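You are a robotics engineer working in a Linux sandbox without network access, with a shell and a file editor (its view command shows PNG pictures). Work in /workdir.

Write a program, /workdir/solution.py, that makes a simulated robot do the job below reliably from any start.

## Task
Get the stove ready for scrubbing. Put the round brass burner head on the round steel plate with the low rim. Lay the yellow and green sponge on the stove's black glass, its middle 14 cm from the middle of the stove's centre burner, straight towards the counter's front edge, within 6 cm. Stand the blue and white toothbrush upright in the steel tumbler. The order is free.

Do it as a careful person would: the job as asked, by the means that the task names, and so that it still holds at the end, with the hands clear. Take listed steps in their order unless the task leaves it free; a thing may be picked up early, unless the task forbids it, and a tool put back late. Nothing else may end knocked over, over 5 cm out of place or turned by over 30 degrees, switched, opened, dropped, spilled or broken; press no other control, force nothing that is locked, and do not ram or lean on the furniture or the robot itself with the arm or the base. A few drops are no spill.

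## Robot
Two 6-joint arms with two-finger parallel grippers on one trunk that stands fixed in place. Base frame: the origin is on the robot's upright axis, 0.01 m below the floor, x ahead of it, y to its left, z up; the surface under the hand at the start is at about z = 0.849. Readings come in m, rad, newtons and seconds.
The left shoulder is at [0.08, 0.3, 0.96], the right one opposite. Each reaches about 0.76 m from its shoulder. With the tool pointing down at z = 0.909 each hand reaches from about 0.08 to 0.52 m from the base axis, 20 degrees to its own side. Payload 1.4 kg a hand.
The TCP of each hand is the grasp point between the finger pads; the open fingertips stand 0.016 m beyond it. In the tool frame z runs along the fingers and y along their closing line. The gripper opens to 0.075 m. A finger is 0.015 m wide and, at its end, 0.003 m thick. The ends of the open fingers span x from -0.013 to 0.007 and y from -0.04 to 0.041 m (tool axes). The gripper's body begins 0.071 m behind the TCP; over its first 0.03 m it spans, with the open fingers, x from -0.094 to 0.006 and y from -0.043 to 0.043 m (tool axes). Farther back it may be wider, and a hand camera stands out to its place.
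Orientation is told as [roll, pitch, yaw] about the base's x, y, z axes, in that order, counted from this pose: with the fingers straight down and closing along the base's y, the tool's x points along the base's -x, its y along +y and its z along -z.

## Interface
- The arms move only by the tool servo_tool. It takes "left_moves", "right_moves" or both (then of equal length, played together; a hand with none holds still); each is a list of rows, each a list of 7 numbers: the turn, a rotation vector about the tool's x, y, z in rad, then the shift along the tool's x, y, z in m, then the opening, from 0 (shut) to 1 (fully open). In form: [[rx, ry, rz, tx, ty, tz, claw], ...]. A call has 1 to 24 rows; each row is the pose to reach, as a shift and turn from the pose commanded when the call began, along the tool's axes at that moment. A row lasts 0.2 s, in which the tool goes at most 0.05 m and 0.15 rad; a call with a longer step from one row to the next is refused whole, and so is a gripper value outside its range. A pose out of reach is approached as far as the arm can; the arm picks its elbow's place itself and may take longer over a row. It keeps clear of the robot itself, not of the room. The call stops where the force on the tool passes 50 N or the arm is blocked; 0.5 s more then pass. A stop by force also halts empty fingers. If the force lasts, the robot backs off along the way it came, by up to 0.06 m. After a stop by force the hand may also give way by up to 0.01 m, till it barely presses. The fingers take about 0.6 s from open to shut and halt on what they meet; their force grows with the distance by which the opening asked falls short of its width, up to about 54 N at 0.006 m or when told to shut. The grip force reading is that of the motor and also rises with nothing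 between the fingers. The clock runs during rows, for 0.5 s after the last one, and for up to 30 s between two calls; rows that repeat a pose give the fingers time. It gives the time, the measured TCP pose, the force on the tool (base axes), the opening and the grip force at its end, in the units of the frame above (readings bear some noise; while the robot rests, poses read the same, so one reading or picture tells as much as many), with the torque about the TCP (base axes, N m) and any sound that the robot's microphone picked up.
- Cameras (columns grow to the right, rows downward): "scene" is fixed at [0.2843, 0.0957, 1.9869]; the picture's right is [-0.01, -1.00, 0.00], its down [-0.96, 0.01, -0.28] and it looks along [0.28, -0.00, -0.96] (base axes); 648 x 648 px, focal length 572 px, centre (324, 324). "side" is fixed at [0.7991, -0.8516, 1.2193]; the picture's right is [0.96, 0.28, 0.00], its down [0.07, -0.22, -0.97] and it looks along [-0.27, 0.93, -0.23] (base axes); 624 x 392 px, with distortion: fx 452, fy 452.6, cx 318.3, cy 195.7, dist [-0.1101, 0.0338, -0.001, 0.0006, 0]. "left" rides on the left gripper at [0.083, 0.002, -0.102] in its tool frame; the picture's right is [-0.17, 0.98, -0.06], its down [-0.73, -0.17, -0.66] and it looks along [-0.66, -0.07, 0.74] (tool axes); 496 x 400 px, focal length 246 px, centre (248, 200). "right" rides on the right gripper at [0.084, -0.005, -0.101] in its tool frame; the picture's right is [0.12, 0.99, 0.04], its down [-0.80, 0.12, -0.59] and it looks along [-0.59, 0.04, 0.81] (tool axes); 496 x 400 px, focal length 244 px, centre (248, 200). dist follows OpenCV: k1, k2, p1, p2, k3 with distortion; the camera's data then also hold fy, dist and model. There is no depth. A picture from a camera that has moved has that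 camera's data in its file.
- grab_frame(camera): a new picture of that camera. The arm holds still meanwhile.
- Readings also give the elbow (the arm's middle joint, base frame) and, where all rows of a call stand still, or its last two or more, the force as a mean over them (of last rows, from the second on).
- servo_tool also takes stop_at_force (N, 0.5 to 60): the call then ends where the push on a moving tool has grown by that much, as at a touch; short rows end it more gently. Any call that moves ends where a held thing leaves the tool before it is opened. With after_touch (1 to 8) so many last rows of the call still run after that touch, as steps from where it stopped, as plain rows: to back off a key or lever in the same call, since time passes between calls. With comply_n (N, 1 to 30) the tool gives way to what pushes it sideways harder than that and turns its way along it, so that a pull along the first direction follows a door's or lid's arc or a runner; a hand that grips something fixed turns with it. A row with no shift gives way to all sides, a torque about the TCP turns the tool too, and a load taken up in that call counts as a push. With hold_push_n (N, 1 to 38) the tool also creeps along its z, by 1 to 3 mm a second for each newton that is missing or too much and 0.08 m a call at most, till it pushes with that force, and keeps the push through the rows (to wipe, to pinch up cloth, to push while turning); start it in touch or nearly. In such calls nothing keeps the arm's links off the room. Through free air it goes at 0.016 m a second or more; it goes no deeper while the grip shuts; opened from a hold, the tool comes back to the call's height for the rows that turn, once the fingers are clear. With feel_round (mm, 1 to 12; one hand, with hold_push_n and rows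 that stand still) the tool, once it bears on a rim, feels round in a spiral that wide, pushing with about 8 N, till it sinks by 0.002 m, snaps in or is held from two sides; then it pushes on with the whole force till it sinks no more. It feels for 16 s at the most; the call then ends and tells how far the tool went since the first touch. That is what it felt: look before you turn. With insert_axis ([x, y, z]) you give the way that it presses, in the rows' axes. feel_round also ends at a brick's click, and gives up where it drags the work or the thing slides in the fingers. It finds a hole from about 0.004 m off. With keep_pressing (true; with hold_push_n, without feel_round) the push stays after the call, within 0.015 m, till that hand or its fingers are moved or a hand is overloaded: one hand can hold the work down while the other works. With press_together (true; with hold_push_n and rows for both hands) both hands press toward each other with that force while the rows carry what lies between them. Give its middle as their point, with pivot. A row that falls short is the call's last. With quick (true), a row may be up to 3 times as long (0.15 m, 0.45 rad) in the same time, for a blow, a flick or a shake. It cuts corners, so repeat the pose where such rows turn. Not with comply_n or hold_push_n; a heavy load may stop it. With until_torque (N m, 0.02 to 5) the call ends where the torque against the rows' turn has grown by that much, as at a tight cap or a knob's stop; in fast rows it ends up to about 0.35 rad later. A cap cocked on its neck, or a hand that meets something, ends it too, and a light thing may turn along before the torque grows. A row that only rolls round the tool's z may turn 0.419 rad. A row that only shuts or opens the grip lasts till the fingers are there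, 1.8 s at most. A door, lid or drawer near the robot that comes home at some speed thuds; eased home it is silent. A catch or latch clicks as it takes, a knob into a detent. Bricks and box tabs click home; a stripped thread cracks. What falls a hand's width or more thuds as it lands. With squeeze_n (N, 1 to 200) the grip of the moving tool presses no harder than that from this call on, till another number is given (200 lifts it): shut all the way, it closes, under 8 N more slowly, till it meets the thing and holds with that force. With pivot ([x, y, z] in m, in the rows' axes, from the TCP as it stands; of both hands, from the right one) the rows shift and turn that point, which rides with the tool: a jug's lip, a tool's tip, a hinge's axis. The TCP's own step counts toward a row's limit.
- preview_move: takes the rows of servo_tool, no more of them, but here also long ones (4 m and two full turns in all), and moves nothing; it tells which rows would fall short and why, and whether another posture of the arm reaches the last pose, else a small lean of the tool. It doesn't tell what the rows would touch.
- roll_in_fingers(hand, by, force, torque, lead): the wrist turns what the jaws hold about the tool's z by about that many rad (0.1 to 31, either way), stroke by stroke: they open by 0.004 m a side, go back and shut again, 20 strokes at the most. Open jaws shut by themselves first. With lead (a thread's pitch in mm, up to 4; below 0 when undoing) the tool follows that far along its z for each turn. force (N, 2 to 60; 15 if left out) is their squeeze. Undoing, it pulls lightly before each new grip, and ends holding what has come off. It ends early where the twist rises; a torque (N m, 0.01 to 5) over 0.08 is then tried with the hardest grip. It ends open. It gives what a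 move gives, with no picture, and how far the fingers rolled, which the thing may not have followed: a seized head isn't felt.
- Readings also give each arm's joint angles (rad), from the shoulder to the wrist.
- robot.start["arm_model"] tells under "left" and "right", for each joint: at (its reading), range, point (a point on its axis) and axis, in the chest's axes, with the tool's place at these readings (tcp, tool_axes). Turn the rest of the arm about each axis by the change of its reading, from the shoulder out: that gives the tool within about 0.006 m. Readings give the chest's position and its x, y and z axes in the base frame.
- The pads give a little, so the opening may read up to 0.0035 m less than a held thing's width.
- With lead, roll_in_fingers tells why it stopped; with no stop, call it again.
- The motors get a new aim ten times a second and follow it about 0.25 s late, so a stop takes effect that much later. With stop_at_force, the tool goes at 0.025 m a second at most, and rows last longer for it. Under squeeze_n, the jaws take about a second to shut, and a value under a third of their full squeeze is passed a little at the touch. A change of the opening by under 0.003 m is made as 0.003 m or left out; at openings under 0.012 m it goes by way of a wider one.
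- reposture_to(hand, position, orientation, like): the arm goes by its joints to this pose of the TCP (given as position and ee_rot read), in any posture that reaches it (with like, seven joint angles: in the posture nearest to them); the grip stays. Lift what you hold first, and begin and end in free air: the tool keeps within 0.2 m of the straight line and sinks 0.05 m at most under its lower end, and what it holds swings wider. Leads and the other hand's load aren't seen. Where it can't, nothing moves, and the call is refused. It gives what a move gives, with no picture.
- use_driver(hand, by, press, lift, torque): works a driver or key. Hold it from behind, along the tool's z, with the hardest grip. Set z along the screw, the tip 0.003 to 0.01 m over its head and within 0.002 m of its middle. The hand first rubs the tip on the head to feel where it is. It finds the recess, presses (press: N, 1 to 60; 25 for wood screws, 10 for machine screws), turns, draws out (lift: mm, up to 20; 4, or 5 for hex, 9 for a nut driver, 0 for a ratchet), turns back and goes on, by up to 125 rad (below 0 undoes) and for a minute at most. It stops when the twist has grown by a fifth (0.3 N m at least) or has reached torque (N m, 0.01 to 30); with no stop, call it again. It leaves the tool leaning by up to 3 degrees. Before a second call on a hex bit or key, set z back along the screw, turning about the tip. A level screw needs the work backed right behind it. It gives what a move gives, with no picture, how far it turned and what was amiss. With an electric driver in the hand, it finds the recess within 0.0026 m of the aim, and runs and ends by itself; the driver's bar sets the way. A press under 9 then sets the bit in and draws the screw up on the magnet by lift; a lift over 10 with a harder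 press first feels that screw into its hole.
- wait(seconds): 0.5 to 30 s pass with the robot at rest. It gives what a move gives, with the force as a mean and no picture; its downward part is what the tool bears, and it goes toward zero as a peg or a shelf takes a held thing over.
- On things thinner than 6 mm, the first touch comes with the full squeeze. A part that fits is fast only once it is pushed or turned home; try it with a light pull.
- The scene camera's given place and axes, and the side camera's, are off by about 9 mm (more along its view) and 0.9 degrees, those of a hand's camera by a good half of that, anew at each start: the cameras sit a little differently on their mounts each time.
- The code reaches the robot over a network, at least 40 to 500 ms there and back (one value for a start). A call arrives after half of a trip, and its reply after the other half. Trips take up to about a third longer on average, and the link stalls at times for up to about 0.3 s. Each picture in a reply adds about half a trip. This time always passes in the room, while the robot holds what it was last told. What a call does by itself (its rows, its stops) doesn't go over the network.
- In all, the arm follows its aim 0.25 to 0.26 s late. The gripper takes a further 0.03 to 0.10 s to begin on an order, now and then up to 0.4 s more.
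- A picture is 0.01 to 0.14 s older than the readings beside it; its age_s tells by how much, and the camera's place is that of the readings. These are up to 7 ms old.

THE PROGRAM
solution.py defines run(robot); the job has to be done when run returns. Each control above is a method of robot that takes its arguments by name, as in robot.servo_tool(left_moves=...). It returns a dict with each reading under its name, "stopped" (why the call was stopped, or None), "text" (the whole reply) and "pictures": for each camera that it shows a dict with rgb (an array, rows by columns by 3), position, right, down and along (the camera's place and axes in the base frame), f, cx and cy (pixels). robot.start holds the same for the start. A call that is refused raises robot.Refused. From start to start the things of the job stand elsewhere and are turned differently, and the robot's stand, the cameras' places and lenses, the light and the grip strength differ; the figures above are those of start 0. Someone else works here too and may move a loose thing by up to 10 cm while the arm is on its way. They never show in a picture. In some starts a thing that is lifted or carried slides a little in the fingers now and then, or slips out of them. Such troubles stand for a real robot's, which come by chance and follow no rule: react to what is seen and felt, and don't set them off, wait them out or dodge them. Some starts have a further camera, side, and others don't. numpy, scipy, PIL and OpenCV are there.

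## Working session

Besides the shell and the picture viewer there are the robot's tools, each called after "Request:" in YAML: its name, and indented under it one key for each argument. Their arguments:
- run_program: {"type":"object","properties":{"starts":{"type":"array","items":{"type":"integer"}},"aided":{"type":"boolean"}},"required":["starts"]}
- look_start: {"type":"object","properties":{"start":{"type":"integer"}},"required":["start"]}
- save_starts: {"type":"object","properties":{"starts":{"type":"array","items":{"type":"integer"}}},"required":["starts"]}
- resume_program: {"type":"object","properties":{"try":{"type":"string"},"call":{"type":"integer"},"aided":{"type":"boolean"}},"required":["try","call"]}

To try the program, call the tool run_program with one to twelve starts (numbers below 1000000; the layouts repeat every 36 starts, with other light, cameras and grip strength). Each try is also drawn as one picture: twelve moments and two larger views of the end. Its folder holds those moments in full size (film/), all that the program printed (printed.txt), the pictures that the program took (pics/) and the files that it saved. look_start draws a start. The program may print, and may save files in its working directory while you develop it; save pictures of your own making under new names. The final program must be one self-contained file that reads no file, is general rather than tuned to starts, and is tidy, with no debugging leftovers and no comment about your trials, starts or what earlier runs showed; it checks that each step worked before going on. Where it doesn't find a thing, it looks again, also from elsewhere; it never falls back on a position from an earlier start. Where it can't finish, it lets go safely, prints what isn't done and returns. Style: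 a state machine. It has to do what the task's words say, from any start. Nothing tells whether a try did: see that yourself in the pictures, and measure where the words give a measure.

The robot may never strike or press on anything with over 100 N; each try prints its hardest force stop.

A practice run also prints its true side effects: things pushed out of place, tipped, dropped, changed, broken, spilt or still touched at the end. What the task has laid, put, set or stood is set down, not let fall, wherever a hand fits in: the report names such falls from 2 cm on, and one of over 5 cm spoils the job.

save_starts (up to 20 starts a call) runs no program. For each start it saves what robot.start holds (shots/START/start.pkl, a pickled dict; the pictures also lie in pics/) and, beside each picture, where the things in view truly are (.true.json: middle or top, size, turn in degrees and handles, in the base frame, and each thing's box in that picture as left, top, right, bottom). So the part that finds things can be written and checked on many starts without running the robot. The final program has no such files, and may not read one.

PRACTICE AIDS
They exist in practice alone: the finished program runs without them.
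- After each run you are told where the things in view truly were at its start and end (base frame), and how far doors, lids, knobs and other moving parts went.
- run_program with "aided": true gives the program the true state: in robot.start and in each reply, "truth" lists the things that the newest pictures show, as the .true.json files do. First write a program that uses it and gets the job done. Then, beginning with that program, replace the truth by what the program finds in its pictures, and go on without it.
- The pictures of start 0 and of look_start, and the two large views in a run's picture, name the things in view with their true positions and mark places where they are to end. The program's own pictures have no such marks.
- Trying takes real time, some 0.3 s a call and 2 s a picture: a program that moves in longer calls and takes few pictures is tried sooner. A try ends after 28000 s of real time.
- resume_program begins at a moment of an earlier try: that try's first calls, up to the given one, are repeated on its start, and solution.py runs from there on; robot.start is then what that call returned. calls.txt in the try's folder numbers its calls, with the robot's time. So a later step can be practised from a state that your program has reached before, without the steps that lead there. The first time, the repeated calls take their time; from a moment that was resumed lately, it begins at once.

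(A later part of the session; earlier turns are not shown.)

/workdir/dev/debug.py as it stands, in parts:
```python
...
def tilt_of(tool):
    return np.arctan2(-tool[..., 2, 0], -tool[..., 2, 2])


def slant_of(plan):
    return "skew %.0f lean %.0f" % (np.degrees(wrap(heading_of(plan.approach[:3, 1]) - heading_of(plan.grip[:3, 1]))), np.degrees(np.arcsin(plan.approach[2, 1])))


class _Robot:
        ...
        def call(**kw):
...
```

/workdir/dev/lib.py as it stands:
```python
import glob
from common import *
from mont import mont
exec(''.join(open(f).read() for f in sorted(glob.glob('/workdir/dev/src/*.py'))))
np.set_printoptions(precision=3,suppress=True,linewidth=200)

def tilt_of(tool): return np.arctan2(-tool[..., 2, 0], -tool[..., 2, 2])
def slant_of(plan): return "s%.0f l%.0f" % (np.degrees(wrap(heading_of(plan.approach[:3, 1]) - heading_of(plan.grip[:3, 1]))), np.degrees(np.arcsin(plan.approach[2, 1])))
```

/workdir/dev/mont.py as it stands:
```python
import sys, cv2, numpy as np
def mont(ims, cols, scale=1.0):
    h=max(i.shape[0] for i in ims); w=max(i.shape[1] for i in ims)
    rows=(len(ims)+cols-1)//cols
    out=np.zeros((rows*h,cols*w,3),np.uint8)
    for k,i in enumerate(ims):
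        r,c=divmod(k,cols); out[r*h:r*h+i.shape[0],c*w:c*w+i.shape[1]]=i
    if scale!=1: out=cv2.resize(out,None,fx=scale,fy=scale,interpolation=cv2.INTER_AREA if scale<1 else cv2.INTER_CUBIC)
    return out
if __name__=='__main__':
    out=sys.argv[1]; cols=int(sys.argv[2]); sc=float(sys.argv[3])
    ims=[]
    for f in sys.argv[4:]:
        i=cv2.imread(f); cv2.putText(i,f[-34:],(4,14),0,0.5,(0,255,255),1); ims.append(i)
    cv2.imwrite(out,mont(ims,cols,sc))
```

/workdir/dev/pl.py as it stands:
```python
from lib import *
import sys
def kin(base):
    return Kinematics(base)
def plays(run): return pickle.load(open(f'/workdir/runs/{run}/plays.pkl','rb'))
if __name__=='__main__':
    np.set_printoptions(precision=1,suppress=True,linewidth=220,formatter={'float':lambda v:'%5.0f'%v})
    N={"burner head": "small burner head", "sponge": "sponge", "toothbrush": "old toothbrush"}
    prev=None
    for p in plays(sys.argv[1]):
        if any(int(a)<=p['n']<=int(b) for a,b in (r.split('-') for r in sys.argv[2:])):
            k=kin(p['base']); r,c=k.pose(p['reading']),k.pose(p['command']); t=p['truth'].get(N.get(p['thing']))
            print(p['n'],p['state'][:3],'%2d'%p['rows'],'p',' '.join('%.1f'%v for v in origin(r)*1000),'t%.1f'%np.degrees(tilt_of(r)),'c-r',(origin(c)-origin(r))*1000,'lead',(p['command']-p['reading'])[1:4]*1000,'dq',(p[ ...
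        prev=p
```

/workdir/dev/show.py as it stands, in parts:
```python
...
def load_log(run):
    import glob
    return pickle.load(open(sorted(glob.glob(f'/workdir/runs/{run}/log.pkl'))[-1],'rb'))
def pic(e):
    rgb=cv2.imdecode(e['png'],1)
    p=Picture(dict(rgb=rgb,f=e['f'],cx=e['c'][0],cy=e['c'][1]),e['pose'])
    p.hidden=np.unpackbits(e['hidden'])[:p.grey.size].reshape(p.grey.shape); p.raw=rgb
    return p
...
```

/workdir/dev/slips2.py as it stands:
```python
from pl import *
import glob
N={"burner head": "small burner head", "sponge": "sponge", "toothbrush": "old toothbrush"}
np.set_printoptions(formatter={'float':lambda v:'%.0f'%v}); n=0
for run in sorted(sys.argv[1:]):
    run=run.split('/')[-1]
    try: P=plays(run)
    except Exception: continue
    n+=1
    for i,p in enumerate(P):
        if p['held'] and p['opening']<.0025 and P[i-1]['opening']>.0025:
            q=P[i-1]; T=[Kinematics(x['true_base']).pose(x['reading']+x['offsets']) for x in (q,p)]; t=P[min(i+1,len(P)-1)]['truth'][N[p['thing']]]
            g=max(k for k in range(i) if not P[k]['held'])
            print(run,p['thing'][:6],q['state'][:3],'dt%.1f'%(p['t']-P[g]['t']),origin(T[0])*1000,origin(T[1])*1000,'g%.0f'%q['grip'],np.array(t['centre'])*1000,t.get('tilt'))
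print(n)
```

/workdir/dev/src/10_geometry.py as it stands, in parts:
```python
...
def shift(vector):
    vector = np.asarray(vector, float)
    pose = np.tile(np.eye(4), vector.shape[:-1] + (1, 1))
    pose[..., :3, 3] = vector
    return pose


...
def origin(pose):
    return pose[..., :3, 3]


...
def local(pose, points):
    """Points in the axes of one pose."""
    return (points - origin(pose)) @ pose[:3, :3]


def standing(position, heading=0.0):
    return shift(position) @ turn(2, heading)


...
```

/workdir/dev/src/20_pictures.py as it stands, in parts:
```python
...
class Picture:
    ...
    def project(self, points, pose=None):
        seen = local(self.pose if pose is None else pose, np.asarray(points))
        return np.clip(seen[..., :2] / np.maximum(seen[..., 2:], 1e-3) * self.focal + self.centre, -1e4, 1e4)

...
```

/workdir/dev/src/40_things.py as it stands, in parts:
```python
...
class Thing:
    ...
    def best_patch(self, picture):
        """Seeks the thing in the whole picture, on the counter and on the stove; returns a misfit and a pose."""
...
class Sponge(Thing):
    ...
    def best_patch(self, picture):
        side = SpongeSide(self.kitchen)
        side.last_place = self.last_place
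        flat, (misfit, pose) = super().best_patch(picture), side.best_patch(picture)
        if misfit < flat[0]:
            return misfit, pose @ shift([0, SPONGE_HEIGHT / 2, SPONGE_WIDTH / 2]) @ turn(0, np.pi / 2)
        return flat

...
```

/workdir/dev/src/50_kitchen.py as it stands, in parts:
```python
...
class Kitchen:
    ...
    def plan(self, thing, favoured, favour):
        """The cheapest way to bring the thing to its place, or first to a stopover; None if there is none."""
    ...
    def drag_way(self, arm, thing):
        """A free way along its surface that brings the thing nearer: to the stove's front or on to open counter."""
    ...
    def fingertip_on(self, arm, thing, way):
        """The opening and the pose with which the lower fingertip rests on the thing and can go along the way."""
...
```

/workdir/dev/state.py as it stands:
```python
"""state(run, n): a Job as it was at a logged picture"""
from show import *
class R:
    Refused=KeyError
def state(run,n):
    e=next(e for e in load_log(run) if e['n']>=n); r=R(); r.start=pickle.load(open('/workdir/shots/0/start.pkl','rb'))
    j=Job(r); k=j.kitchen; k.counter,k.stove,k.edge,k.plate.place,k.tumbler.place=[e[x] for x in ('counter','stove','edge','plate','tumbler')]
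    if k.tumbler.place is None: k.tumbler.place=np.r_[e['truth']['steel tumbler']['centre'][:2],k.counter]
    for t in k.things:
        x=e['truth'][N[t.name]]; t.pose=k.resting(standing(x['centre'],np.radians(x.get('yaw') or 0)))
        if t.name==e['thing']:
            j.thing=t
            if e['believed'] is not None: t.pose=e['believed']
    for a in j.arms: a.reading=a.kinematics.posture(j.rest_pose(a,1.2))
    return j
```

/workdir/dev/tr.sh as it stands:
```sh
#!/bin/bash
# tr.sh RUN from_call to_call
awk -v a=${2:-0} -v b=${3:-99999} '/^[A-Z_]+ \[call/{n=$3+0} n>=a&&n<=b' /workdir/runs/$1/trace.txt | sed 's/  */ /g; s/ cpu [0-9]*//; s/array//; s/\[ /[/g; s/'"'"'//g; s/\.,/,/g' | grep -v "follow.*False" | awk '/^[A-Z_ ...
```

Request:
run_program:
  starts: [116,117,118,119,120,121,123,124,125,126,128,129]
  aided: true

```text
start 116: the program ran to its end; ended at 320 s after 197 calls; force stops 0; side effects: none; picture: runs/033_start116/film.png
truly, at the start (base frame, m): small burner head middle [0.725, 0.255, 0.946], turned -84.0 degrees; steel plate middle [0.539, 0.026, 0.847], turned 95.0 degrees; sponge middle [0.454, 0.269, 0.85]; gas stove middle [0.88, 0.272, 0.891], turned -84.0 degrees; old toothbrush middle [0.547, -0.324, 0.842], turned 124.0 degrees; steel tumbler middle [0.537, -0.165, 0.88], turned 161.0 degrees; large burner knob middle [0.656, 0.313, 0.894], turned to 0.0 degrees (shut 0.0, open 170.0); small burner knob middle [0.662, 0.247, 0.894], turned to 0.0 degrees (shut 0.0, open 170.0); medium burner knob middle [0.669, 0.182, 0.894], turned to 0.0 degrees (shut 0.0, open 170.0); top stove unit pan drawer middle [0.627, 0.11, 0.714], slid to 0.0 (shut 0.0, open 0.475); large burner drip tray middle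 [0.776, 0.504, 0.932], turned -84.0 degrees
truly, at the end (base frame, m): small burner head middle [0.521, 0.019, 0.85], turned -110.0 degrees; steel plate middle [0.539, 0.026, 0.847], turned 95.0 degrees; sponge middle [0.766, 0.258, 0.95]; gas stove middle [0.88, 0.272, 0.891], turned -84.0 degrees; old toothbrush middle [0.56, -0.162, 0.924], turned 11.0 degrees; steel tumbler middle [0.538, -0.165, 0.88], turned 161.0 degrees
truly, parts that move: large burner knob turns from 0 (shut) to 170 (open) degrees: 0 at the start, 0 to 0 on the way, 0 at the end; small burner knob turns from 0 (shut) to 170 (open) degrees: 0 at the start, 0 to 0 on the way, 0 at the end; medium burner knob turns from 0 (shut) to 170 (open) degrees: 0 at the start, 0 to 0 on the way, 0 at the end; top stove unit pan drawer slides from 0 (shut) to 475 (open) mm: 0 at the start, 0 to 0 on the way, 0 at the end; middle stove unit pan drawer slides from 0 (shut) to 475 (open) mm: 0 at the start, 0 to 0 on the way, 0 at the end; lighter button slides from 0 (shut) to 16 (open) mm: -0 at the start, -0 to -0 on the way, -0 at the end
RESULT head 19 z3 t0 | sponge 10 b149 z116 | brush 22 z90 t63 tumbler t0 | tries 2 1 3

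start 117: the program ran to its end; ended at 294 s after 183 calls; force stops 0; side effects: none; picture: runs/033_start117/film.png
truly, at the start (base frame, m): small burner head middle [0.72, 0.399, 0.956], turned -96.0 degrees; steel plate middle [0.438, 0.172, 0.857], turned 78.0 degrees; sponge middle [0.4, 0.419, 0.86]; gas stove middle [0.875, 0.383, 0.901], turned -96.0 degrees; old toothbrush middle [0.467, -0.129, 0.852], turned -113.0 degrees; steel tumbler middle [0.557, -0.138, 0.89], turned 140.0 degrees; medium burner knob middle [0.65, 0.338, 0.904], turned to 0.0 degrees (shut 0.0, open 170.0); top stove unit pan drawer middle [0.594, 0.276, 0.724], slid to 0.0 (shut 0.0, open 0.475); pan support middle [0.602, -0.476, 0.87], turned -116.0 degrees; small burner knob middle [0.657, 0.403, 0.904], turned to 0.0 degrees (shut 0.0, open 170.0); large burner knob middle [0.664, 0.469, 0.904], turned to 0.0 degrees (shut 0.0, open 170.0); lighter button middle [0.552, -0.612, 0.855], slid to -0.0 (shut 0.0, open 0.016); gas lighter middle [0.542, -0.707, 0.855], turned -96.0 degrees; pan support middle [0.79, -0.387, 0.87], turned -140.0 degrees; medium burner drip tray middle [0.769, 0.149, 0.942], turned -96.0 degrees; middle stove unit pan drawer middle [0.588, 0.277, 0.489], slid to 0.0 (shut 0.0, open 0.475)
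truly, at the end (base frame, m): small burner head middle [0.427, 0.171, 0.86], turned -125.0 degrees; steel plate middle [0.438, 0.172, 0.857], turned 78.0 degrees; sponge middle [0.762, 0.39, 0.96]; gas stove middle [0.875, 0.383, 0.901], turned -96.0 degrees; old toothbrush middle [0.577, -0.128, 0.942], turned 18.0 degrees; steel tumbler middle [0.557, -0.138, 0.89], turned 140.0 degrees
truly, parts that move: medium burner knob turns from 0 (shut) to 170 (open) degrees: 0 at the start, 0 to 0 on the way, 0 at the end; top stove unit pan drawer slides from 0 (shut) to 475 (open) mm: 0 at the start, 0 to 0 on the way, 0 at the end; small burner knob turns from 0 (shut) to 170 (open) degrees: 0 at the start, 0 to 0 on the way, 0 at the end; large burner knob turns from 0 (shut) to 170 (open) degrees: 0 at the start, 0 to 0 on the way, 0 at the end; lighter button slides from 0 (shut) to 16 (open) mm: -0 at the start, -0 to -0 on the way, -0 at the end; middle stove unit pan drawer slides from 0 (shut) to 475 (open) mm: 0 at the start, 0 to 0 on the way, 0 at the end
   ~moved small burner head [0.72, 0.399, 0.956] [0.752, 0.33, 0.956] call 30
Setback: the burner head is out of reach
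RESULT head 11 z3 t0 | sponge 9 b147 z116 | brush 22 z98 t83 tumbler t0 | tries 6 1 2

start 118: the program ran to its end; ended at 361 s after 201 calls; force stops 0; side effects: none; picture: runs/033_start118/film.png
truly, at the start (base frame, m): small burner head middle [0.037, 0.868, 0.95], turned 16.0 degrees; steel plate middle [0.256, 0.613, 0.851], turned -91.0 degrees; sponge middle [0.048, 0.583, 0.855]; gas stove middle [-0.007, 1.017, 0.895], turned 16.0 degrees; old toothbrush middle [0.599, 0.613, 0.847], turned -74.0 degrees; steel tumbler middle [0.418, 0.685, 0.885], turned -61.0 degrees
truly, at the end (base frame, m): small burner head middle [0.258, 0.619, 0.854], turned -19.0 degrees; steel plate middle [0.256, 0.613, 0.851], turned -91.0 degrees; sponge middle [-0.004, 0.895, 0.955]; gas stove middle [-0.007, 1.017, 0.895], turned 16.0 degrees; old toothbrush middle [0.434, 0.699, 0.928], turned 44.0 degrees; steel tumbler middle [0.418, 0.684, 0.885], turned -61.0 degrees
truly, parts that move: large burner knob turns from 0 (shut) to 170 (open) degrees: 0 at the start, 0 to 0 on the way, 0 at the end; small burner knob turns from 0 (shut) to 170 (open) degrees: 0 at the start, 0 to 0 on the way, 0 at the end; medium burner knob turns from 0 (shut) to 170 (open) degrees: 0 at the start, 0 to 0 on the way, 0 at the end; top stove unit pan drawer slides from 0 (shut) to 475 (open) mm: 0 at the start, 0 to 0 on the way, 0 at the end; middle stove unit pan drawer slides from 0 (shut) to 475 (open) mm: 0 at the start, 0 to 0 on the way, 0 at the end
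RESULT head 6 z3 t0 | sponge 16 b155 z117 | brush 22 z90 t64 tumbler t0 | tries 2 1 4

start 119: the program ran to its end; ended at 531 s after 299 calls; force stops 0; side effects: none; picture: runs/033_start119/film.png
truly, at the start (base frame, m): small burner head middle [0.737, 0.389, 0.944], turned -94.0 degrees; steel plate middle [0.488, 0.214, 0.845], turned -91.0 degrees; sponge middle [0.536, 0.411, 0.849]; gas stove middle [0.892, 0.379, 0.889], turned -94.0 degrees; old toothbrush middle [0.431, -0.172, 0.841], turned -110.0 degrees; steel tumbler middle [0.539, -0.093, 0.879], turned 128.0 degrees; medium burner knob middle [0.669, 0.326, 0.892], turned to 0.0 degrees (shut 0.0, open 170.0); top stove unit pan drawer middle [0.616, 0.262, 0.713], slid to 0.0 (shut 0.0, open 0.475); small burner knob middle [0.674, 0.392, 0.892], turned to 0.0 degrees (shut 0.0, open 170.0); pan support middle [0.621, -0.504, 0.858], turned -108.0 degrees; large burner knob middle [0.678, 0.457, 0.892], turned to 0.0 degrees (shut 0.0, open 170.0); medium burner drip tray middle [0.795, 0.141, 0.931], turned -94.0 degrees
truly, at the end (base frame, m): small burner head middle [0.472, 0.212, 0.848], turned -115.0 degrees; steel plate middle [0.488, 0.214, 0.845], turned -91.0 degrees; sponge middle [0.77, 0.383, 0.949]; gas stove middle [0.892, 0.379, 0.889], turned -94.0 degrees; old toothbrush middle [0.56, -0.083, 0.931], turned 37.0 degrees; steel tumbler middle [0.54, -0.092, 0.879], turned 128.0 degrees
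truly, parts that move: medium burner knob turns from 0 (shut) to 170 (open) degrees: 0 at the start, 0 to 0 on the way, 0 at the end; top stove unit pan drawer slides from 0 (shut) to 475 (open) mm: 0 at the start, 0 to 0 on the way, 0 at the end; small burner knob turns from 0 (shut) to 170 (open) degrees: 0 at the start, 0 to 0 on the way, 0 at the end; large burner knob turns from 0 (shut) to 170 (open) degrees: 0 at the start, 0 to 0 on the way, 0 at the end; lighter button slides from 0 (shut) to 16 (open) mm: -0 at the start, -0 to -0 on the way, -0 at the end
Setback: the right arm stopped short (stopped in row 5 (right hand): the held thing left the tool; the command
Setback: the toothbrush has shifted in the fingers
   ~moved old toothbrush [0.559, -0.086, 1.035] [0.559, -0.085, 1.069] call 197
Setback: the toothbrush has shifted in the fingers
   ~moved old toothbrush [0.56, -0.085, 1.036] [0.564, -0.083, 1.069] call 240
RESULT head 16 z3 t0 | sponge 17 b156 z117 | brush 22 z99 t85 tumbler t0 | tries 3 2 5

start 120: the program ran to its end; ended at 267 s after 160 calls; force stops 0; side effects: none; picture: runs/033_start120/film.png
truly, at the start (base frame, m): small burner head middle [0.758, 0.257, 0.955], turned -105.0 degrees; steel plate middle [0.467, 0.12, 0.856], turned 169.0 degrees; sponge middle [0.451, 0.316, 0.859]; gas stove middle [0.908, 0.217, 0.9], turned -105.0 degrees; old toothbrush middle [0.45, -0.131, 0.851], turned 153.0 degrees; steel tumbler middle [0.418, -0.284, 0.889], turned 149.0 degrees; top stove unit pan drawer middle [0.558, 0.126, 0.723], slid to 0.0 (shut 0.0, open 0.475); pan support middle [0.783, -0.297, 0.869], turned -89.0 degrees; medium burner knob middle [0.679, 0.208, 0.903], turned to 0.0 degrees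 (shut 0.0, open 170.0); small burner knob middle [0.696, 0.272, 0.903], turned to 0.0 degrees (shut 0.0, open 170.0); pan support middle [0.577, -0.606, 0.869], turned -77.0 degrees; large burner knob middle [0.714, 0.336, 0.903], turned to 0.0 degrees (shut 0.0, open 170.0); pan support middle [0.824, -0.527, 0.869], turned -73.0 degrees; medium burner drip tray middle [0.765, 0.003, 0.941], turned -105.0 degrees
truly, at the end (base frame, m): small burner head middle [0.452, 0.137, 0.859], turned -136.0 degrees; steel plate middle [0.467, 0.12, 0.856], turned 169.0 degrees; sponge middle [0.783, 0.223, 0.959]; gas stove middle [0.908, 0.217, 0.9], turned -105.0 degrees; old toothbrush middle [0.439, -0.278, 0.933], turned 14.0 degrees; steel tumbler middle [0.418, -0.284, 0.889], turned 149.0 degrees
truly, parts that move: top stove unit pan drawer slides from 0 (shut) to 475 (open) mm: 0 at the start, 0 to 0 on the way, 0 at the end; medium burner knob turns from 0 (shut) to 170 (open) degrees: 0 at the start, 0 to 0 on the way, 0 at the end; small burner knob turns from 0 (shut) to 170 (open) degrees: 0 at the start, 0 to 0 on the way, 0 at the end; large burner knob turns from 0 (shut) to 170 (open) degrees: 0 at the start, 0 to 0 on the way, 0 at the end; lighter button slides from 0 (shut) to 16 (open) mm: -0 at the start, -0 to -0 on the way, -0 at the end
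RESULT head 23 z3 t0 | sponge 19 b159 z116 | brush 22 z90 t62 tumbler t0 | tries 2 1 2

start 121: the program ran to its end; ended at 292 s after 176 calls; force stops 0; side effects: none; picture: runs/033_start121/film.png
truly, at the start (base frame, m): small burner head middle [0.602, 0.152, 0.944], turned -88.0 degrees; steel plate middle [0.412, -0.034, 0.845], turned 17.0 degrees; sponge middle [0.294, 0.199, 0.849]; gas stove middle [0.758, 0.158, 0.889], turned -88.0 degrees; old toothbrush middle [0.443, -0.305, 0.841], turned 179.0 degrees; steel tumbler middle [0.458, -0.392, 0.878], turned 92.0 degrees; large burner knob middle [0.537, 0.214, 0.892], turned to 0.0 degrees (shut 0.0, open 170.0); small burner knob middle [0.539, 0.148, 0.892], turned to 0.0 degrees (shut 0.0, open 170.0); medium burner knob middle [0.541, 0.082, 0.892], turned to 0.0 degrees (shut 0.0, open 170.0); large burner drip tray middle [0.669, 0.396, 0.931], turned -88.0 degrees; top stove unit pan drawer middle [0.495, 0.013, 0.713], slid to 0.0 (shut 0.0, open 0.475); small burner drip tray middle [0.792, 0.158, 0.931], turned -88.0 degrees; medium burner drip tray middle [0.685, -0.089, 0.931], turned -88.0 degrees
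truly, at the end (base frame, m): small burner head middle [0.418, -0.038, 0.848], turned -117.0 degrees; steel plate middle [0.412, -0.034, 0.845], turned 17.0 degrees; sponge middle [0.635, 0.155, 0.949]; gas stove middle [0.758, 0.158, 0.889], turned -88.0 degrees; old toothbrush middle [0.473, -0.375, 0.931], turned 55.0 degrees; steel tumbler middle [0.458, -0.392, 0.878], turned 92.0 degrees
truly, parts that move: large burner knob turns from 0 (shut) to 170 (open) degrees: 0 at the start, 0 to 0 on the way, 0 at the end; small burner knob turns from 0 (shut) to 170 (open) degrees: 0 at the start, 0 to 0 on the way, 0 at the end; medium burner knob turns from 0 (shut) to 170 (open) degrees: 0 at the start, 0 to 0 on the way, 0 at the end; top stove unit pan drawer slides from 0 (shut) to 475 (open) mm: 0 at the start, 0 to 0 on the way, 0 at the end; middle stove unit pan drawer slides from 0 (shut) to 475 (open) mm: 0 at the start, 0 to 0 on the way, 0 at the end; lighter button slides from 0 (shut) to 16 (open) mm: -0 at the start, -0 to -0 on the way, -0 at the end
RESULT head 7 z3 t0 | sponge 17 b157 z117 | brush 23 z99 t83 tumbler t0 | tries 2 1 4

start 123: the program ran to its end; ended at 323 s after 176 calls; force stops 0; side effects: none; picture: runs/033_start123/film.png
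truly, at the start (base frame, m): small burner head middle [0.72, -0.06, 0.944], turned -106.0 degrees; steel plate middle [0.437, -0.304, 0.845], turned -83.0 degrees; sponge middle [0.42, -0.012, 0.848]; gas stove middle [0.869, -0.101, 0.889], turned -106.0 degrees; old toothbrush middle [0.353, -0.614, 0.84], turned 75.0 degrees; steel tumbler middle [0.443, -0.545, 0.878], turned 73.0 degrees; top stove unit pan drawer middle [0.57, -0.251, 0.712], slid to 0.0 (shut 0.0, open 0.475); medium burner knob middle [0.64, -0.109, 0.892], turned to 0.0 degrees (shut 0.0, open 170.0); medium burner drip tray middle [0.726, -0.314, 0.93], turned -106.0 degrees; small burner knob middle [0.658, -0.045, 0.892], turned to 0.0 degrees (shut 0.0, open 170.0); basin of soapy water middle [0.732, 0.51, 0.874], turned -91.0 degrees; large burner knob middle [0.676, 0.018, 0.892], turned to 0.0 degrees (shut 0.0, open 170.0); middle stove unit pan drawer middle [0.564, -0.25, 0.477], slid to 0.0 (shut 0.0, open 0.475)
truly, at the end (base frame, m): small burner head middle [0.424, -0.301, 0.848], turned -109.0 degrees; steel plate middle [0.437, -0.305, 0.845], turned -83.0 degrees; sponge middle [0.746, -0.097, 0.948]; gas stove middle [0.869, -0.101, 0.889], turned -106.0 degrees; old toothbrush middle [0.465, -0.561, 0.931], turned -50.0 degrees; steel tumbler middle [0.448, -0.547, 0.878], turned 73.0 degrees
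truly, parts that move: top stove unit pan drawer slides from 0 (shut) to 475 (open) mm: 0 at the start, 0 to 0 on the way, 0 at the end; medium burner knob turns from 0 (shut) to 170 (open) degrees: 0 at the start, 0 to 0 on the way, 0 at the end; small burner knob turns from 0 (shut) to 170 (open) degrees: 0 at the start, 0 to 0 on the way, 0 at the end; large burner knob turns from 0 (shut) to 170 (open) degrees: 0 at the start, 0 to 0 on the way, 0 at the end; middle stove unit pan drawer slides from 0 (shut) to 475 (open) mm: 0 at the start, 0 to 0 on the way, 0 at the end; right vessel cupboard door turns from 0 (shut) to 108 (open) degrees: 0 at the start, 0 to 0 on the way, 0 at the end; gas regulator knob turns from 0 (shut) to 90 (open) degrees: 0 at the start, 0 to 0 on the way, 0 at the end
RESULT head 14 z3 t0 | sponge 16 b156 z116 | brush 22 z99 t85 tumbler t0 | tries 2 1 2

start 124: the program ran to its end; ended at 283 s after 182 calls; force stops 0; side effects: none; picture: runs/033_start124/film.png
truly, at the start (base frame, m): small burner head middle [0.751, 0.15, 0.944], turned -82.0 degrees; steel plate middle [0.419, -0.061, 0.845], turned -152.0 degrees; sponge middle [0.487, 0.195, 0.848]; gas stove middle [0.904, 0.173, 0.889], turned -82.0 degrees; old toothbrush middle [0.377, -0.386, 0.84], turned -64.0 degrees; steel tumbler middle [0.485, -0.428, 0.878], turned -108.0 degrees; large burner knob middle [0.679, 0.205, 0.892], turned to 0.0 degrees (shut 0.0, open 170.0); small burner knob middle [0.688, 0.139, 0.892], turned to 0.0 degrees (shut 0.0, open 170.0); top stove unit pan drawer middle [0.554, 0.01, 0.712], slid to 0.0 (shut 0.0, open 0.475); medium burner knob middle [0.697, 0.074, 0.892], turned to 0.0 degrees (shut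 0.0, open 170.0); large burner drip tray middle [0.791, 0.4, 0.93], turned -82.0 degrees; pan support middle [0.838, -0.376, 0.858], turned -80.0 degrees
truly, at the end (base frame, m): small burner head middle [0.383, -0.068, 0.848], turned -81.0 degrees; steel plate middle [0.419, -0.061, 0.845], turned -152.0 degrees; sponge middle [0.783, 0.174, 0.948]; gas stove middle [0.904, 0.173, 0.889], turned -82.0 degrees; old toothbrush middle [0.463, -0.416, 0.918], turned 156.0 degrees; steel tumbler middle [0.489, -0.429, 0.878], turned -108.0 degrees
truly, parts that move: large burner knob turns from 0 (shut) to 170 (open) degrees: 0 at the start, 0 to 0 on the way, 0 at the end; small burner knob turns from 0 (shut) to 170 (open) degrees: 0 at the start, 0 to 0 on the way, 0 at the end; top stove unit pan drawer slides from 0 (shut) to 475 (open) mm: 0 at the start, 0 to 0 on the way, 0 at the end; medium burner knob turns from 0 (shut) to 170 (open) degrees: 0 at the start, 0 to 0 on the way, 0 at the end; middle stove unit pan drawer slides from 0 (shut) to 475 (open) mm: 0 at the start, 0 to 0 on the way, 0 at the end
   ~moved old toothbrush [0.377, -0.386, 0.84] [0.371, -0.446, 0.84] call 130
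   ~moved old toothbrush [0.372, -0.446, 0.84] [0.37, -0.474, 0.84] call 132
RESULT head 37 z3 t0 | sponge 15 b155 z116 | brush 29 z86 t118 tumbler t0 | tries 3 1 4

start 125: the program ran to its end; ended at 279 s after 167 calls; force stops 0; side effects: none; picture: runs/033_start125/film.png
truly, at the start (base frame, m): small burner head middle [0.662, 0.024, 0.954], turned -101.0 degrees; steel plate middle [0.421, -0.199, 0.855], turned -81.0 degrees; sponge middle [0.464, 0.028, 0.859]; gas stove middle [0.814, -0.005, 0.899], turned -101.0 degrees; old toothbrush middle [0.392, -0.524, 0.851], turned -168.0 degrees; steel tumbler middle [0.463, -0.411, 0.889], turned 3.0 degrees; large burner knob middle [0.612, 0.099, 0.902], turned to 0.0 degrees (shut 0.0, open 170.0); medium burner drip tray middle [0.688, -0.229, 0.941], turned -101.0 degrees; medium burner knob middle [0.586, -0.03, 0.902], turned to 0.0 degrees (shut 0.0, open 170.0); small burner knob middle [0.599, 0.035, 0.902], turned to 0.0 degrees (shut 0.0, open 170.0); large burner drip tray middle [0.782, 0.247, 0.941], turned -101.0 degrees; right vessel cupboard door middle [0.395, 0.307, 0.458], turned to 0.0 degrees (shut 0.0, open 108.0)
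truly, at the end (base frame, m): small burner head middle [0.402, -0.191, 0.858], turned -124.0 degrees; steel plate middle [0.421, -0.199, 0.855], turned -81.0 degrees; sponge middle [0.704, 0.003, 0.959]; gas stove middle [0.814, -0.005, 0.899], turned -101.0 degrees; old toothbrush middle [0.454, -0.435, 0.931], turned -100.0 degrees; steel tumbler middle [0.463, -0.411, 0.889], turned 3.0 degrees
truly, parts that move: large burner knob turns from 0 (shut) to 170 (open) degrees: 0 at the start, 0 to 0 on the way, 0 at the end; medium burner knob turns from 0 (shut) to 170 (open) degrees: 0 at the start, 0 to 0 on the way, 0 at the end; small burner knob turns from 0 (shut) to 170 (open) degrees: 0 at the start, 0 to 0 on the way, 0 at the end; right vessel cupboard door turns from 0 (shut) to 108 (open) degrees: 0 at the start, 0 to 0 on the way, 0 at the end
RESULT head 21 z3 t0 | sponge 5 b144 z117 | brush 26 z89 t95 tumbler t0 | tries 3 1 2

start 126: the program ran to its end; ended at 1029 s after 590 calls; force stops 0; side effects: head small tipped; head small was dropped, not set down; small burner head was let fall 8 cm into its place; picture: runs/033_start126/film.png
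truly, at the start (base frame, m): small burner head middle [0.702, 0.034, 0.958], turned -83.0 degrees; steel plate middle [0.5, -0.154, 0.859], turned -6.0 degrees; sponge middle [0.431, 0.049, 0.862]; gas stove middle [0.856, 0.053, 0.903], turned -83.0 degrees; old toothbrush middle [0.535, -0.507, 0.854], turned -179.0 degrees; steel tumbler middle [0.577, -0.404, 0.892], turned 7.0 degrees; large burner knob middle [0.631, 0.091, 0.906], turned to 0.0 degrees (shut 0.0, open 170.0); top stove unit pan drawer middle [0.606, -0.113, 0.726], slid to 0.0 (shut 0.0, open 0.475); large burner drip tray middle [0.748, 0.283, 0.944], turned -83.0 degrees; medium burner knob middle [0.647, -0.041, 0.906], turned to 0.0 degrees (shut 0.0, open 170.0); small burner knob middle [0.639, 0.025, 0.906], turned to 0.0 degrees (shut 0.0, open 170.0); medium burner drip tray middle [0.804, -0.198, 0.944], turned -83.0 degrees; right vessel cupboard door middle [0.358, 0.293, 0.461], turned to 0.0 degrees (shut 0.0, open 108.0)
truly, at the end (base frame, m): small burner head middle [0.66, -0.16, 0.858], turned 70.0 degrees; steel plate middle [0.499, -0.154, 0.859], turned -6.0 degrees; sponge middle [0.717, 0.023, 0.962]; gas stove middle [0.856, 0.053, 0.903], turned -83.0 degrees; old toothbrush middle [0.6, -0.411, 0.945], turned -16.0 degrees; steel tumbler middle [0.579, -0.404, 0.892], turned 7.0 degrees
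truly, parts that move: large burner knob turns from 0 (shut) to 170 (open) degrees: 0 at the start, 0 to 0 on the way, 0 at the end; top stove unit pan drawer slides from 0 (shut) to 475 (open) mm: 0 at the start, 0 to 0 on the way, 0 at the end; medium burner knob turns from 0 (shut) to 170 (open) degrees: 0 at the start, 0 to 0.3 on the way, 0.1 at the end; small burner knob turns from 0 (shut) to 170 (open) degrees: 0 at the start, 0 to 0 on the way, 0 at the end; right vessel cupboard door turns from 0 (shut) to 108 (open) degrees: 0 at the start, 0 to 0 on the way, 0 at the end
Setback: the burner head is out of reach
Setback: the burner head is out of reach
   ~moved sponge [0.738, 0.042, 0.964] [0.717, 0.023, 0.962] call 463
Setback: the fingers missed the burner head
The burner head is NOT on the plate.
RESULT head 161 z-1 t180 | sponge 38 b176 z116 | brush 22 z99 t84 tumbler t0 | tries 29 2 5

start 128: the program ran to its end; ended at 403 s after 245 calls; force stops 0; side effects: none; picture: runs/033_start128/film.png
truly, at the start (base frame, m): small burner head middle [0.744, 0.46, 0.951], turned -73.0 degrees; steel plate middle [0.482, 0.276, 0.852], turned -4.0 degrees; sponge middle [0.527, 0.483, 0.856]; gas stove middle [0.892, 0.507, 0.896], turned -73.0 degrees; old toothbrush middle [0.397, -0.026, 0.848], turned 93.0 degrees; steel tumbler middle [0.545, -0.001, 0.886], turned 145.0 degrees; top stove unit pan drawer middle [0.574, 0.313, 0.72], slid to 0.0 (shut 0.0, open 0.475); medium burner knob middle [0.704, 0.377, 0.899], turned to 0.0 degrees (shut 0.0, open 170.0); small burner knob middle [0.684, 0.44, 0.899], turned to 0.0 degrees (shut 0.0, open 170.0); large burner knob middle [0.665, 0.503, 0.899], turned to 0.0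 degrees (shut 0.0, open 170.0); pan support middle [0.712, -0.427, 0.865], turned -7.0 degrees; lighter button middle [0.694, -0.568, 0.85], slid to -0.0 (shut 0.0, open 0.016); middle stove unit pan drawer middle [0.568, 0.313, 0.484], slid to 0.0 (shut 0.0, open 0.475)
truly, at the end (base frame, m): small burner head middle [0.462, 0.274, 0.855], turned -91.0 degrees; steel plate middle [0.482, 0.276, 0.852], turned -4.0 degrees; sponge middle [0.774, 0.504, 0.956]; gas stove middle [0.892, 0.507, 0.896], turned -73.0 degrees; old toothbrush middle [0.561, 0.013, 0.929], turned 44.0 degrees; steel tumbler middle [0.544, -0.001, 0.886], turned 144.0 degrees
truly, parts that move: top stove unit pan drawer slides from 0 (shut) to 475 (open) mm: 0 at the start, 0 to 0 on the way, 0 at the end; medium burner knob turns from 0 (shut) to 170 (open) degrees: 0 at the start, 0 to 0 on the way, 0 at the end; small burner knob turns from 0 (shut) to 170 (open) degrees: 0 at the start, 0 to 0 on the way, 0 at the end; large burner knob turns from 0 (shut) to 170 (open) degrees: 0 at the start, 0 to 0 on the way, 0 at the end; lighter button slides from 0 (shut) to 16 (open) mm: -0 at the start, -0 to -0 on the way, -0 at the end; middle stove unit pan drawer slides from 0 (shut) to 475 (open) mm: 0 at the start, 0 to 0 on the way, 0 at the end
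   ~moved old toothbrush [0.397, -0.026, 0.848] [0.409, 0.064, 0.848] call 162
RESULT head 20 z3 t0 | sponge 12 b151 z117 | brush 22 z90 t62 tumbler t0 | tries 3 2 4

start 129: the program ran to its end; ended at 391 s after 236 calls; force stops 0; side effects: none; picture: runs/033_start129/film.png
truly, at the start (base frame, m): small burner head middle [0.701, 0.376, 0.96], turned -85.0 degrees; steel plate middle [0.409, 0.125, 0.861], turned 120.0 degrees; sponge middle [0.507, 0.359, 0.864]; gas stove middle [0.855, 0.39, 0.905], turned -85.0 degrees; old toothbrush middle [0.325, -0.242, 0.857], turned 94.0 degrees; steel tumbler middle [0.526, -0.091, 0.894], turned -169.0 degrees; top stove unit pan drawer middle [0.525, 0.186, 0.729], slid to 0.0 (shut 0.0, open 0.475); medium burner knob middle [0.643, 0.303, 0.908], turned to 0.0 degrees (shut 0.0, open 170.0); small burner knob middle [0.638, 0.369, 0.908], turned to 0.0 degrees (shut 0.0, open 170.0); large burner knob middle [0.632, 0.434, 0.908], turned to 0.0 degrees (shut 0.0, open 170.0); pan support middle [0.598, -0.546, 0.874], turned -107.0 degrees; pan support middle [0.786, -0.398, 0.874], turned -161.0 degrees; pan support middle [0.797, -0.209, 0.874], turned -82.0 degrees; middle stove unit pan drawer middle [0.519, 0.186, 0.493], slid to 0.0 (shut 0.0, open 0.475); medium burner drip tray middle [0.796, 0.14, 0.946], turned -85.0 degrees
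truly, at the end (base frame, m): small burner head middle [0.393, 0.138, 0.864], turned -134.0 degrees; steel plate middle [0.409, 0.125, 0.861], turned 120.0 degrees; sponge middle [0.737, 0.389, 0.964]; gas stove middle [0.855, 0.39, 0.905], turned -85.0 degrees; old toothbrush middle [0.547, -0.082, 0.947], turned 27.0 degrees; steel tumbler middle [0.526, -0.091, 0.894], turned -169.0 degrees
truly, parts that move: top stove unit pan drawer slides from 0 (shut) to 475 (open) mm: 0 at the start, 0 to 0 on the way, 0 at the end; medium burner knob turns from 0 (shut) to 170 (open) degrees: 0 at the start, 0 to 0 on the way, 0 at the end; small burner knob turns from 0 (shut) to 170 (open) degrees: 0 at the start, 0 to 0 on the way, 0 at the end; large burner knob turns from 0 (shut) to 170 (open) degrees: 0 at the start, 0 to 0 on the way, 0 at the end; middle stove unit pan drawer slides from 0 (shut) to 475 (open) mm: 0 at the start, 0 to 0 on the way, 0 at the end; lighter button slides from 0 (shut) to 16 (open) mm: -0 at the start, -0 to -0 on the way, -0 at the end
   ~moved small burner head [0.701, 0.376, 0.96] [0.721, 0.447, 0.96] call 30
Setback: the left arm stopped short (stopped in row 5 (left hand): the held thing left the tool; the commanded
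Setback: the left arm stopped short (stopped in row 6 (left hand): the held thing left the tool; the commanded
RESULT head 21 z3 t0 | sponge 13 b152 z116 | brush 23 z99 t84 tumbler t0 | tries 7 1 2
```

```bash
cd /workdir/dev && cat > t2.sh <<'E'
#!/bin/bash
# terse trace
W=${W:-140} ./tr.sh $1 $2 $3 | grep -v "^RECOV" | sed 's/settle [0-9]* miss [^;]*;//g; s/misfit//g; s/scale [0-9.]*//g; s/z: [^;]*//; s/found plate[^|]*|//; s/plan burner head/plan/; s/, q, ([^)]*)//; s/, stop, None//; s/!call[^;]*;//; s/  */ /g' | cut -c1-${C:-150}
E
chmod +x t2.sh; C=125 ./t2.sh 033_start126 45 150; python3 slips2.py ../runs/033*
```

```text
GRASP 55: touch 0.7 miss [2. 1.7 -3.4] ; shut 1 0.0675 41.9; the commanded pose is now the measured one [stopped in row ;Setb
SURVE 71: burner err [1.4 3.3 -4.5] | sponge err [1.8 -1.1 -4. ] | toothb err [5.9 0.8 -4. ] yaw -1;
CHOOS 74: plan (cost 3.00, left, tilt 69, x -0.007, skew 0 lean 0);
APPRO 74: aim True 0.41 err [10.4 0.4 -5.7]; anchor [-7.2 2.4 0.9];
ALIGN 80: aim True 0.78 err [5. 5.5 0.3]; aim True 0.96 err [3.3 6.9 -0. ];
GRASP 87: touch 1.0 miss [3.1 -1.4 -4.5] ; shut 1 0.0672 42.1;
TRANS 100: target [487. -138.2 866. ] tilt 47 q [-45. 50. 69. 14. -0. -0.] room 0.019; the commanded pose is now the measured
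SURVE 104: burner None | sponge err [2. -1.4 -4. ] | toothb err [5.9 0.8 -4. ] yaw -1;
SEARC 107: burner None | sponge err [2. -1.4 -4. ] | toothb err [5.9 0.8 -4. ] yaw -1; found plate [3.1 0.7] tumbler [6. 2.3]
033_start119 toothb gra dt4.4 [419 -209 847] [419 -209 874] g4 [420 -170 841] 11
033_start126 burner gra dt4.1 [712 -31 956] [714 -32 999] g42 [702 -35 958] 0
033_start126 burner gra dt7.3 [698 -23 966] [629 -81 1049] g42 [660 -160 858] 180
033_start129 burner gra dt4.0 [727 452 963] [732 452 1009] g37 [722 447 960] 0
033_start129 burner gra dt3.9 [721 451 967] [721 451 993] g38 [722 448 960] 0
12
```

```bash
cd /workdir/dev && C=110 ./t2.sh 033_start126 151 600 | grep -v "^SET_D\|^TRANS\|toothbrush" | awk '{k=$0; gsub(/[0-9. -]/,"",k); if(!(k in s)||s[k]<2)print; s[k]++}' | head -30; python3 show.py 033_start126 list | cut -c400-900; python3 - <<'E'
from state import *
L=load_log('033_start126'); es=[e for e in L if 104<=e['n']<=112]
print([(e['n'],e['cam']) for e in es])
s=pic(es[0]); u,v=s.project(np.array([.66,-.16,.858])).astype(int)
a=cv2.resize(s.raw[v-50:v+50,u-62:u+62],None,fx=4,fy=4,interpolation=cv2.INTER_CUBIC)
cv2.imwrite('m1.png',np.hstack([a,pic([e for e in es if e['cam']!='scene'][0]).raw])[...,::-1])
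print(local(es[0]['stove'],np.array([.66,-.16,.858])))
E
```

```text
SURVE 169: burner None | sponge err [-4. -6.2 -3. ] | toothb err [-8.3 -0.4 -3. ] yaw -1;
CHOOS 171: plan sponge (cost 1.52, left, tilt 48, x 0.018, skew 0 lean 0); calib left [0. -0.4 0.3 1. -2.1 0.2
SURVE 172: burner None | sponge err [2. -1. -4.] | toothb err [5.9 0.8 -4. ] yaw -1;
CHOOS 173: plan sponge (cost 1.66, left, tilt 48, x 0.028, skew 0 lean 0);
APPRO 173: aim True 0.23 err [-0.6 3.1 2.7];
ALIGN 177: aim True 0.23 err [-0.3 5.9 0.5];
GRASP 180: touch -0.0 miss [0. 0.2 -0.1] ; shut 1 0.0508 4.0;
SURVE 201: burner None | sponge DONE err [0.7 3.7 -4. ] | toothb err [5.9 0.8 -4. ] yaw -1;
SURVE 205: burner None | sponge DONE err [-7.8 -5.8 -3. ] | toothb err [-8.3 -0.4 -3. ] yaw -1;
APPRO 206: sight True [-4.4 2. ] [0.87, 0.30]; aim True 0.58 err [5. 0.4 -8.6] yaw -1;
APPRO 212: aim True 0.54 err [6. -0.6 -11.6] yaw -1;
ALIGN 216: aim True 0.81 err [13.5 1.1 -11.9] yaw -1; aim True 0.80 err [14.9 3.9 -11.5] yaw -1; aim True 0.83
APPRO 233: sight True [-4.4 2. ] [0.87, 0.31]; aim True 0.46 err [-0.9 -1. -6.4] yaw -1;
ALIGN 239: aim True 0.73 err [9.6 -1.7 -9.6] yaw -1; aim True 0.93 err [11.5 1.5 -9.8] yaw -0;
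GRASP 245: touch 8.2 miss [3.7 0.4 7.9] ; shut 1 0.0111 8.1;
ALIGN 274: aim True 0.33 err [-1.3 3.6 -3.4] yaw -1;
SURVE 309: burner None | sponge DONE err [-8.5 -5.8 -3. ] | toothb DONE None;
SEARC 311: burner None | sponge DONE err [-8.5 -5.8 -3. ] | toothb DONE None; found plate [-6. -3.4] tumbler [
CHOOS 323: plan (cost 3.96, left, tilt 57, x -0.008, skew -17 lean 0);
APPRO 323: aim True 1.89 err [15.1 245.7 109.5] tilt 180/0; follow 0.037 True [0.80, 0.26];
CHOOS 327: plan (cost 1.82, left, tilt 54, x -0.008, skew 0 lean 0);
APPRO 327: aim True 1.64 err [17.3 228.2 102.2] tilt 180/0; anchor [-1.7 14.1 5.8];
ALIGN 332: aim True 2.06 err [30.8 234.5 104. ] tilt 180/0;
APPRO 335: aim True 1.30 err [14.3 259. 111.5] tilt 180/0; anchor [-1.7 14.1 5.8];
ALIGN 344: aim True 2.19 err [28.7 248.3 107.6] tilt 180/0;
ALIGN 352: aim True 2.09 err [18.8 270.6 112.4] tilt 180/0; aim True 2.29 err [21. 269.2 111.4] tilt 180/0;
GRASP 357: touch -2.1 miss [0.7 -1.4 -5.1] ; shut 1 0.0000 31.2;Setback: the fingers missed the burner head;
SURVE 369: burner None | sponge DONE err [0.5 3.5 -4. ] | toothb DONE None;
SEARC 372: burner None | sponge DONE err [0.5 3.5 -4. ] | toothb DONE None; found plate [3.1 0.7] tumbler [4. 
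74, 'surve', 's'), (78, 'appro', 'l'), (79, 'appro', 's'), (80, 'appro', 's'), (83, 'align', 'l'), (87, 'align', 'l'), (107, 'surve', 's'), (108, 'searc', 's'), (111, 'searc', 'l'), (113, 'searc', 'l'), (115, 'searc', 'l'), (117, 'searc', 'l'), (119, 'searc', 'l'), (121, 'searc', 'l'), (123, 'searc', 'l'), (125, 'searc', 'l'), (127, 'searc', 'l'), (129, 'searc', 'l'), (131, 'searc', 's'), (134, 'searc', 'r'), (136, 'searc', 'r'), (138, 'searc', 'r'), (140, 'searc', 'r'), (142, 'searc', 'r'), (144
[(107, 'scene'), (108, 'scene'), (111, 'left')]
[-0.255 -0.19   0.017]
```

View /workdir/dev/m1.png

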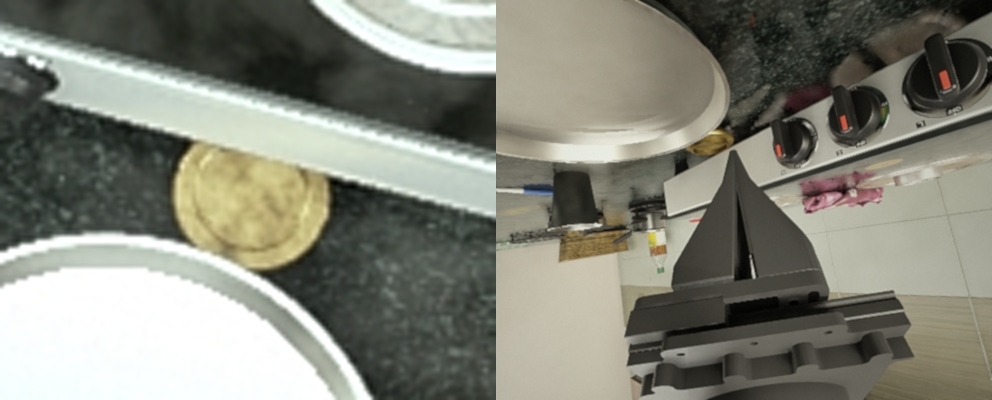

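```bash
cd /workdir/dev && cat > c5.py <<'E'
from state import *
j=state('033_start126',107); k=j.kitchen; h=k.head; k.plate.found=k.tumbler.found=True
e=next(e for e in load_log('033_start126') if e['n']==107); p=pic(e); h.tumbled=True
m,pose=h.best_patch(p); print('best',m,origin(pose))
for off in ([-.255,-.19],[-.245,-.19],[-.235,-.19],[-.265,-.15],[-.25,-.12],[-.27,-.05],[-.29,0],[-.25,-.28]):
    h.pose=k.stove@shift([*off,0]); h.pose=standing(origin(h.pose))
    pl=k.plan(h,j.arms[0],1); out=[pl and '%s c%.1f t%.0f %s'%(pl.arm.hand,pl.cost,np.degrees(tilt_of(pl.grip)),slant_of(pl))]
    for a in j.arms:
        try:
            w=k.drag_way(a,h); o,ps=k.fingertip_on(a,h,w); out.append('drag %s'%(w[:2]*100).round())
        except Impasse as x: out.append(str(x)[16:])
    print(off,*out,sep=' | ')
E
python3 c5.py
```

```text
best 0.7130535879066087 [ 0.658 -0.158  0.841]
[-0.255, -0.19] | right c2.5 t39 s-17 l0 | has no free way | has no free way
[-0.245, -0.19] | right c2.3 t39 s0 l0 | has no free way | has no free way
[-0.235, -0.19] | right c3.1 t45 s0 l0 | is out of reach | is out of reach
[-0.265, -0.15] | None | has no free way | has no free way
[-0.25, -0.12] | None | has no free way | has no free way
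[-0.27, -0.05] | None | is out of reach | drag [-9.  5.]
[-0.29, 0] | None | drag [-7.  7.] | drag [-6.  0.]
[-0.25, -0.28] | right c2.1 t42 s17 l0 | is out of reach | drag [-9. -5.]
```

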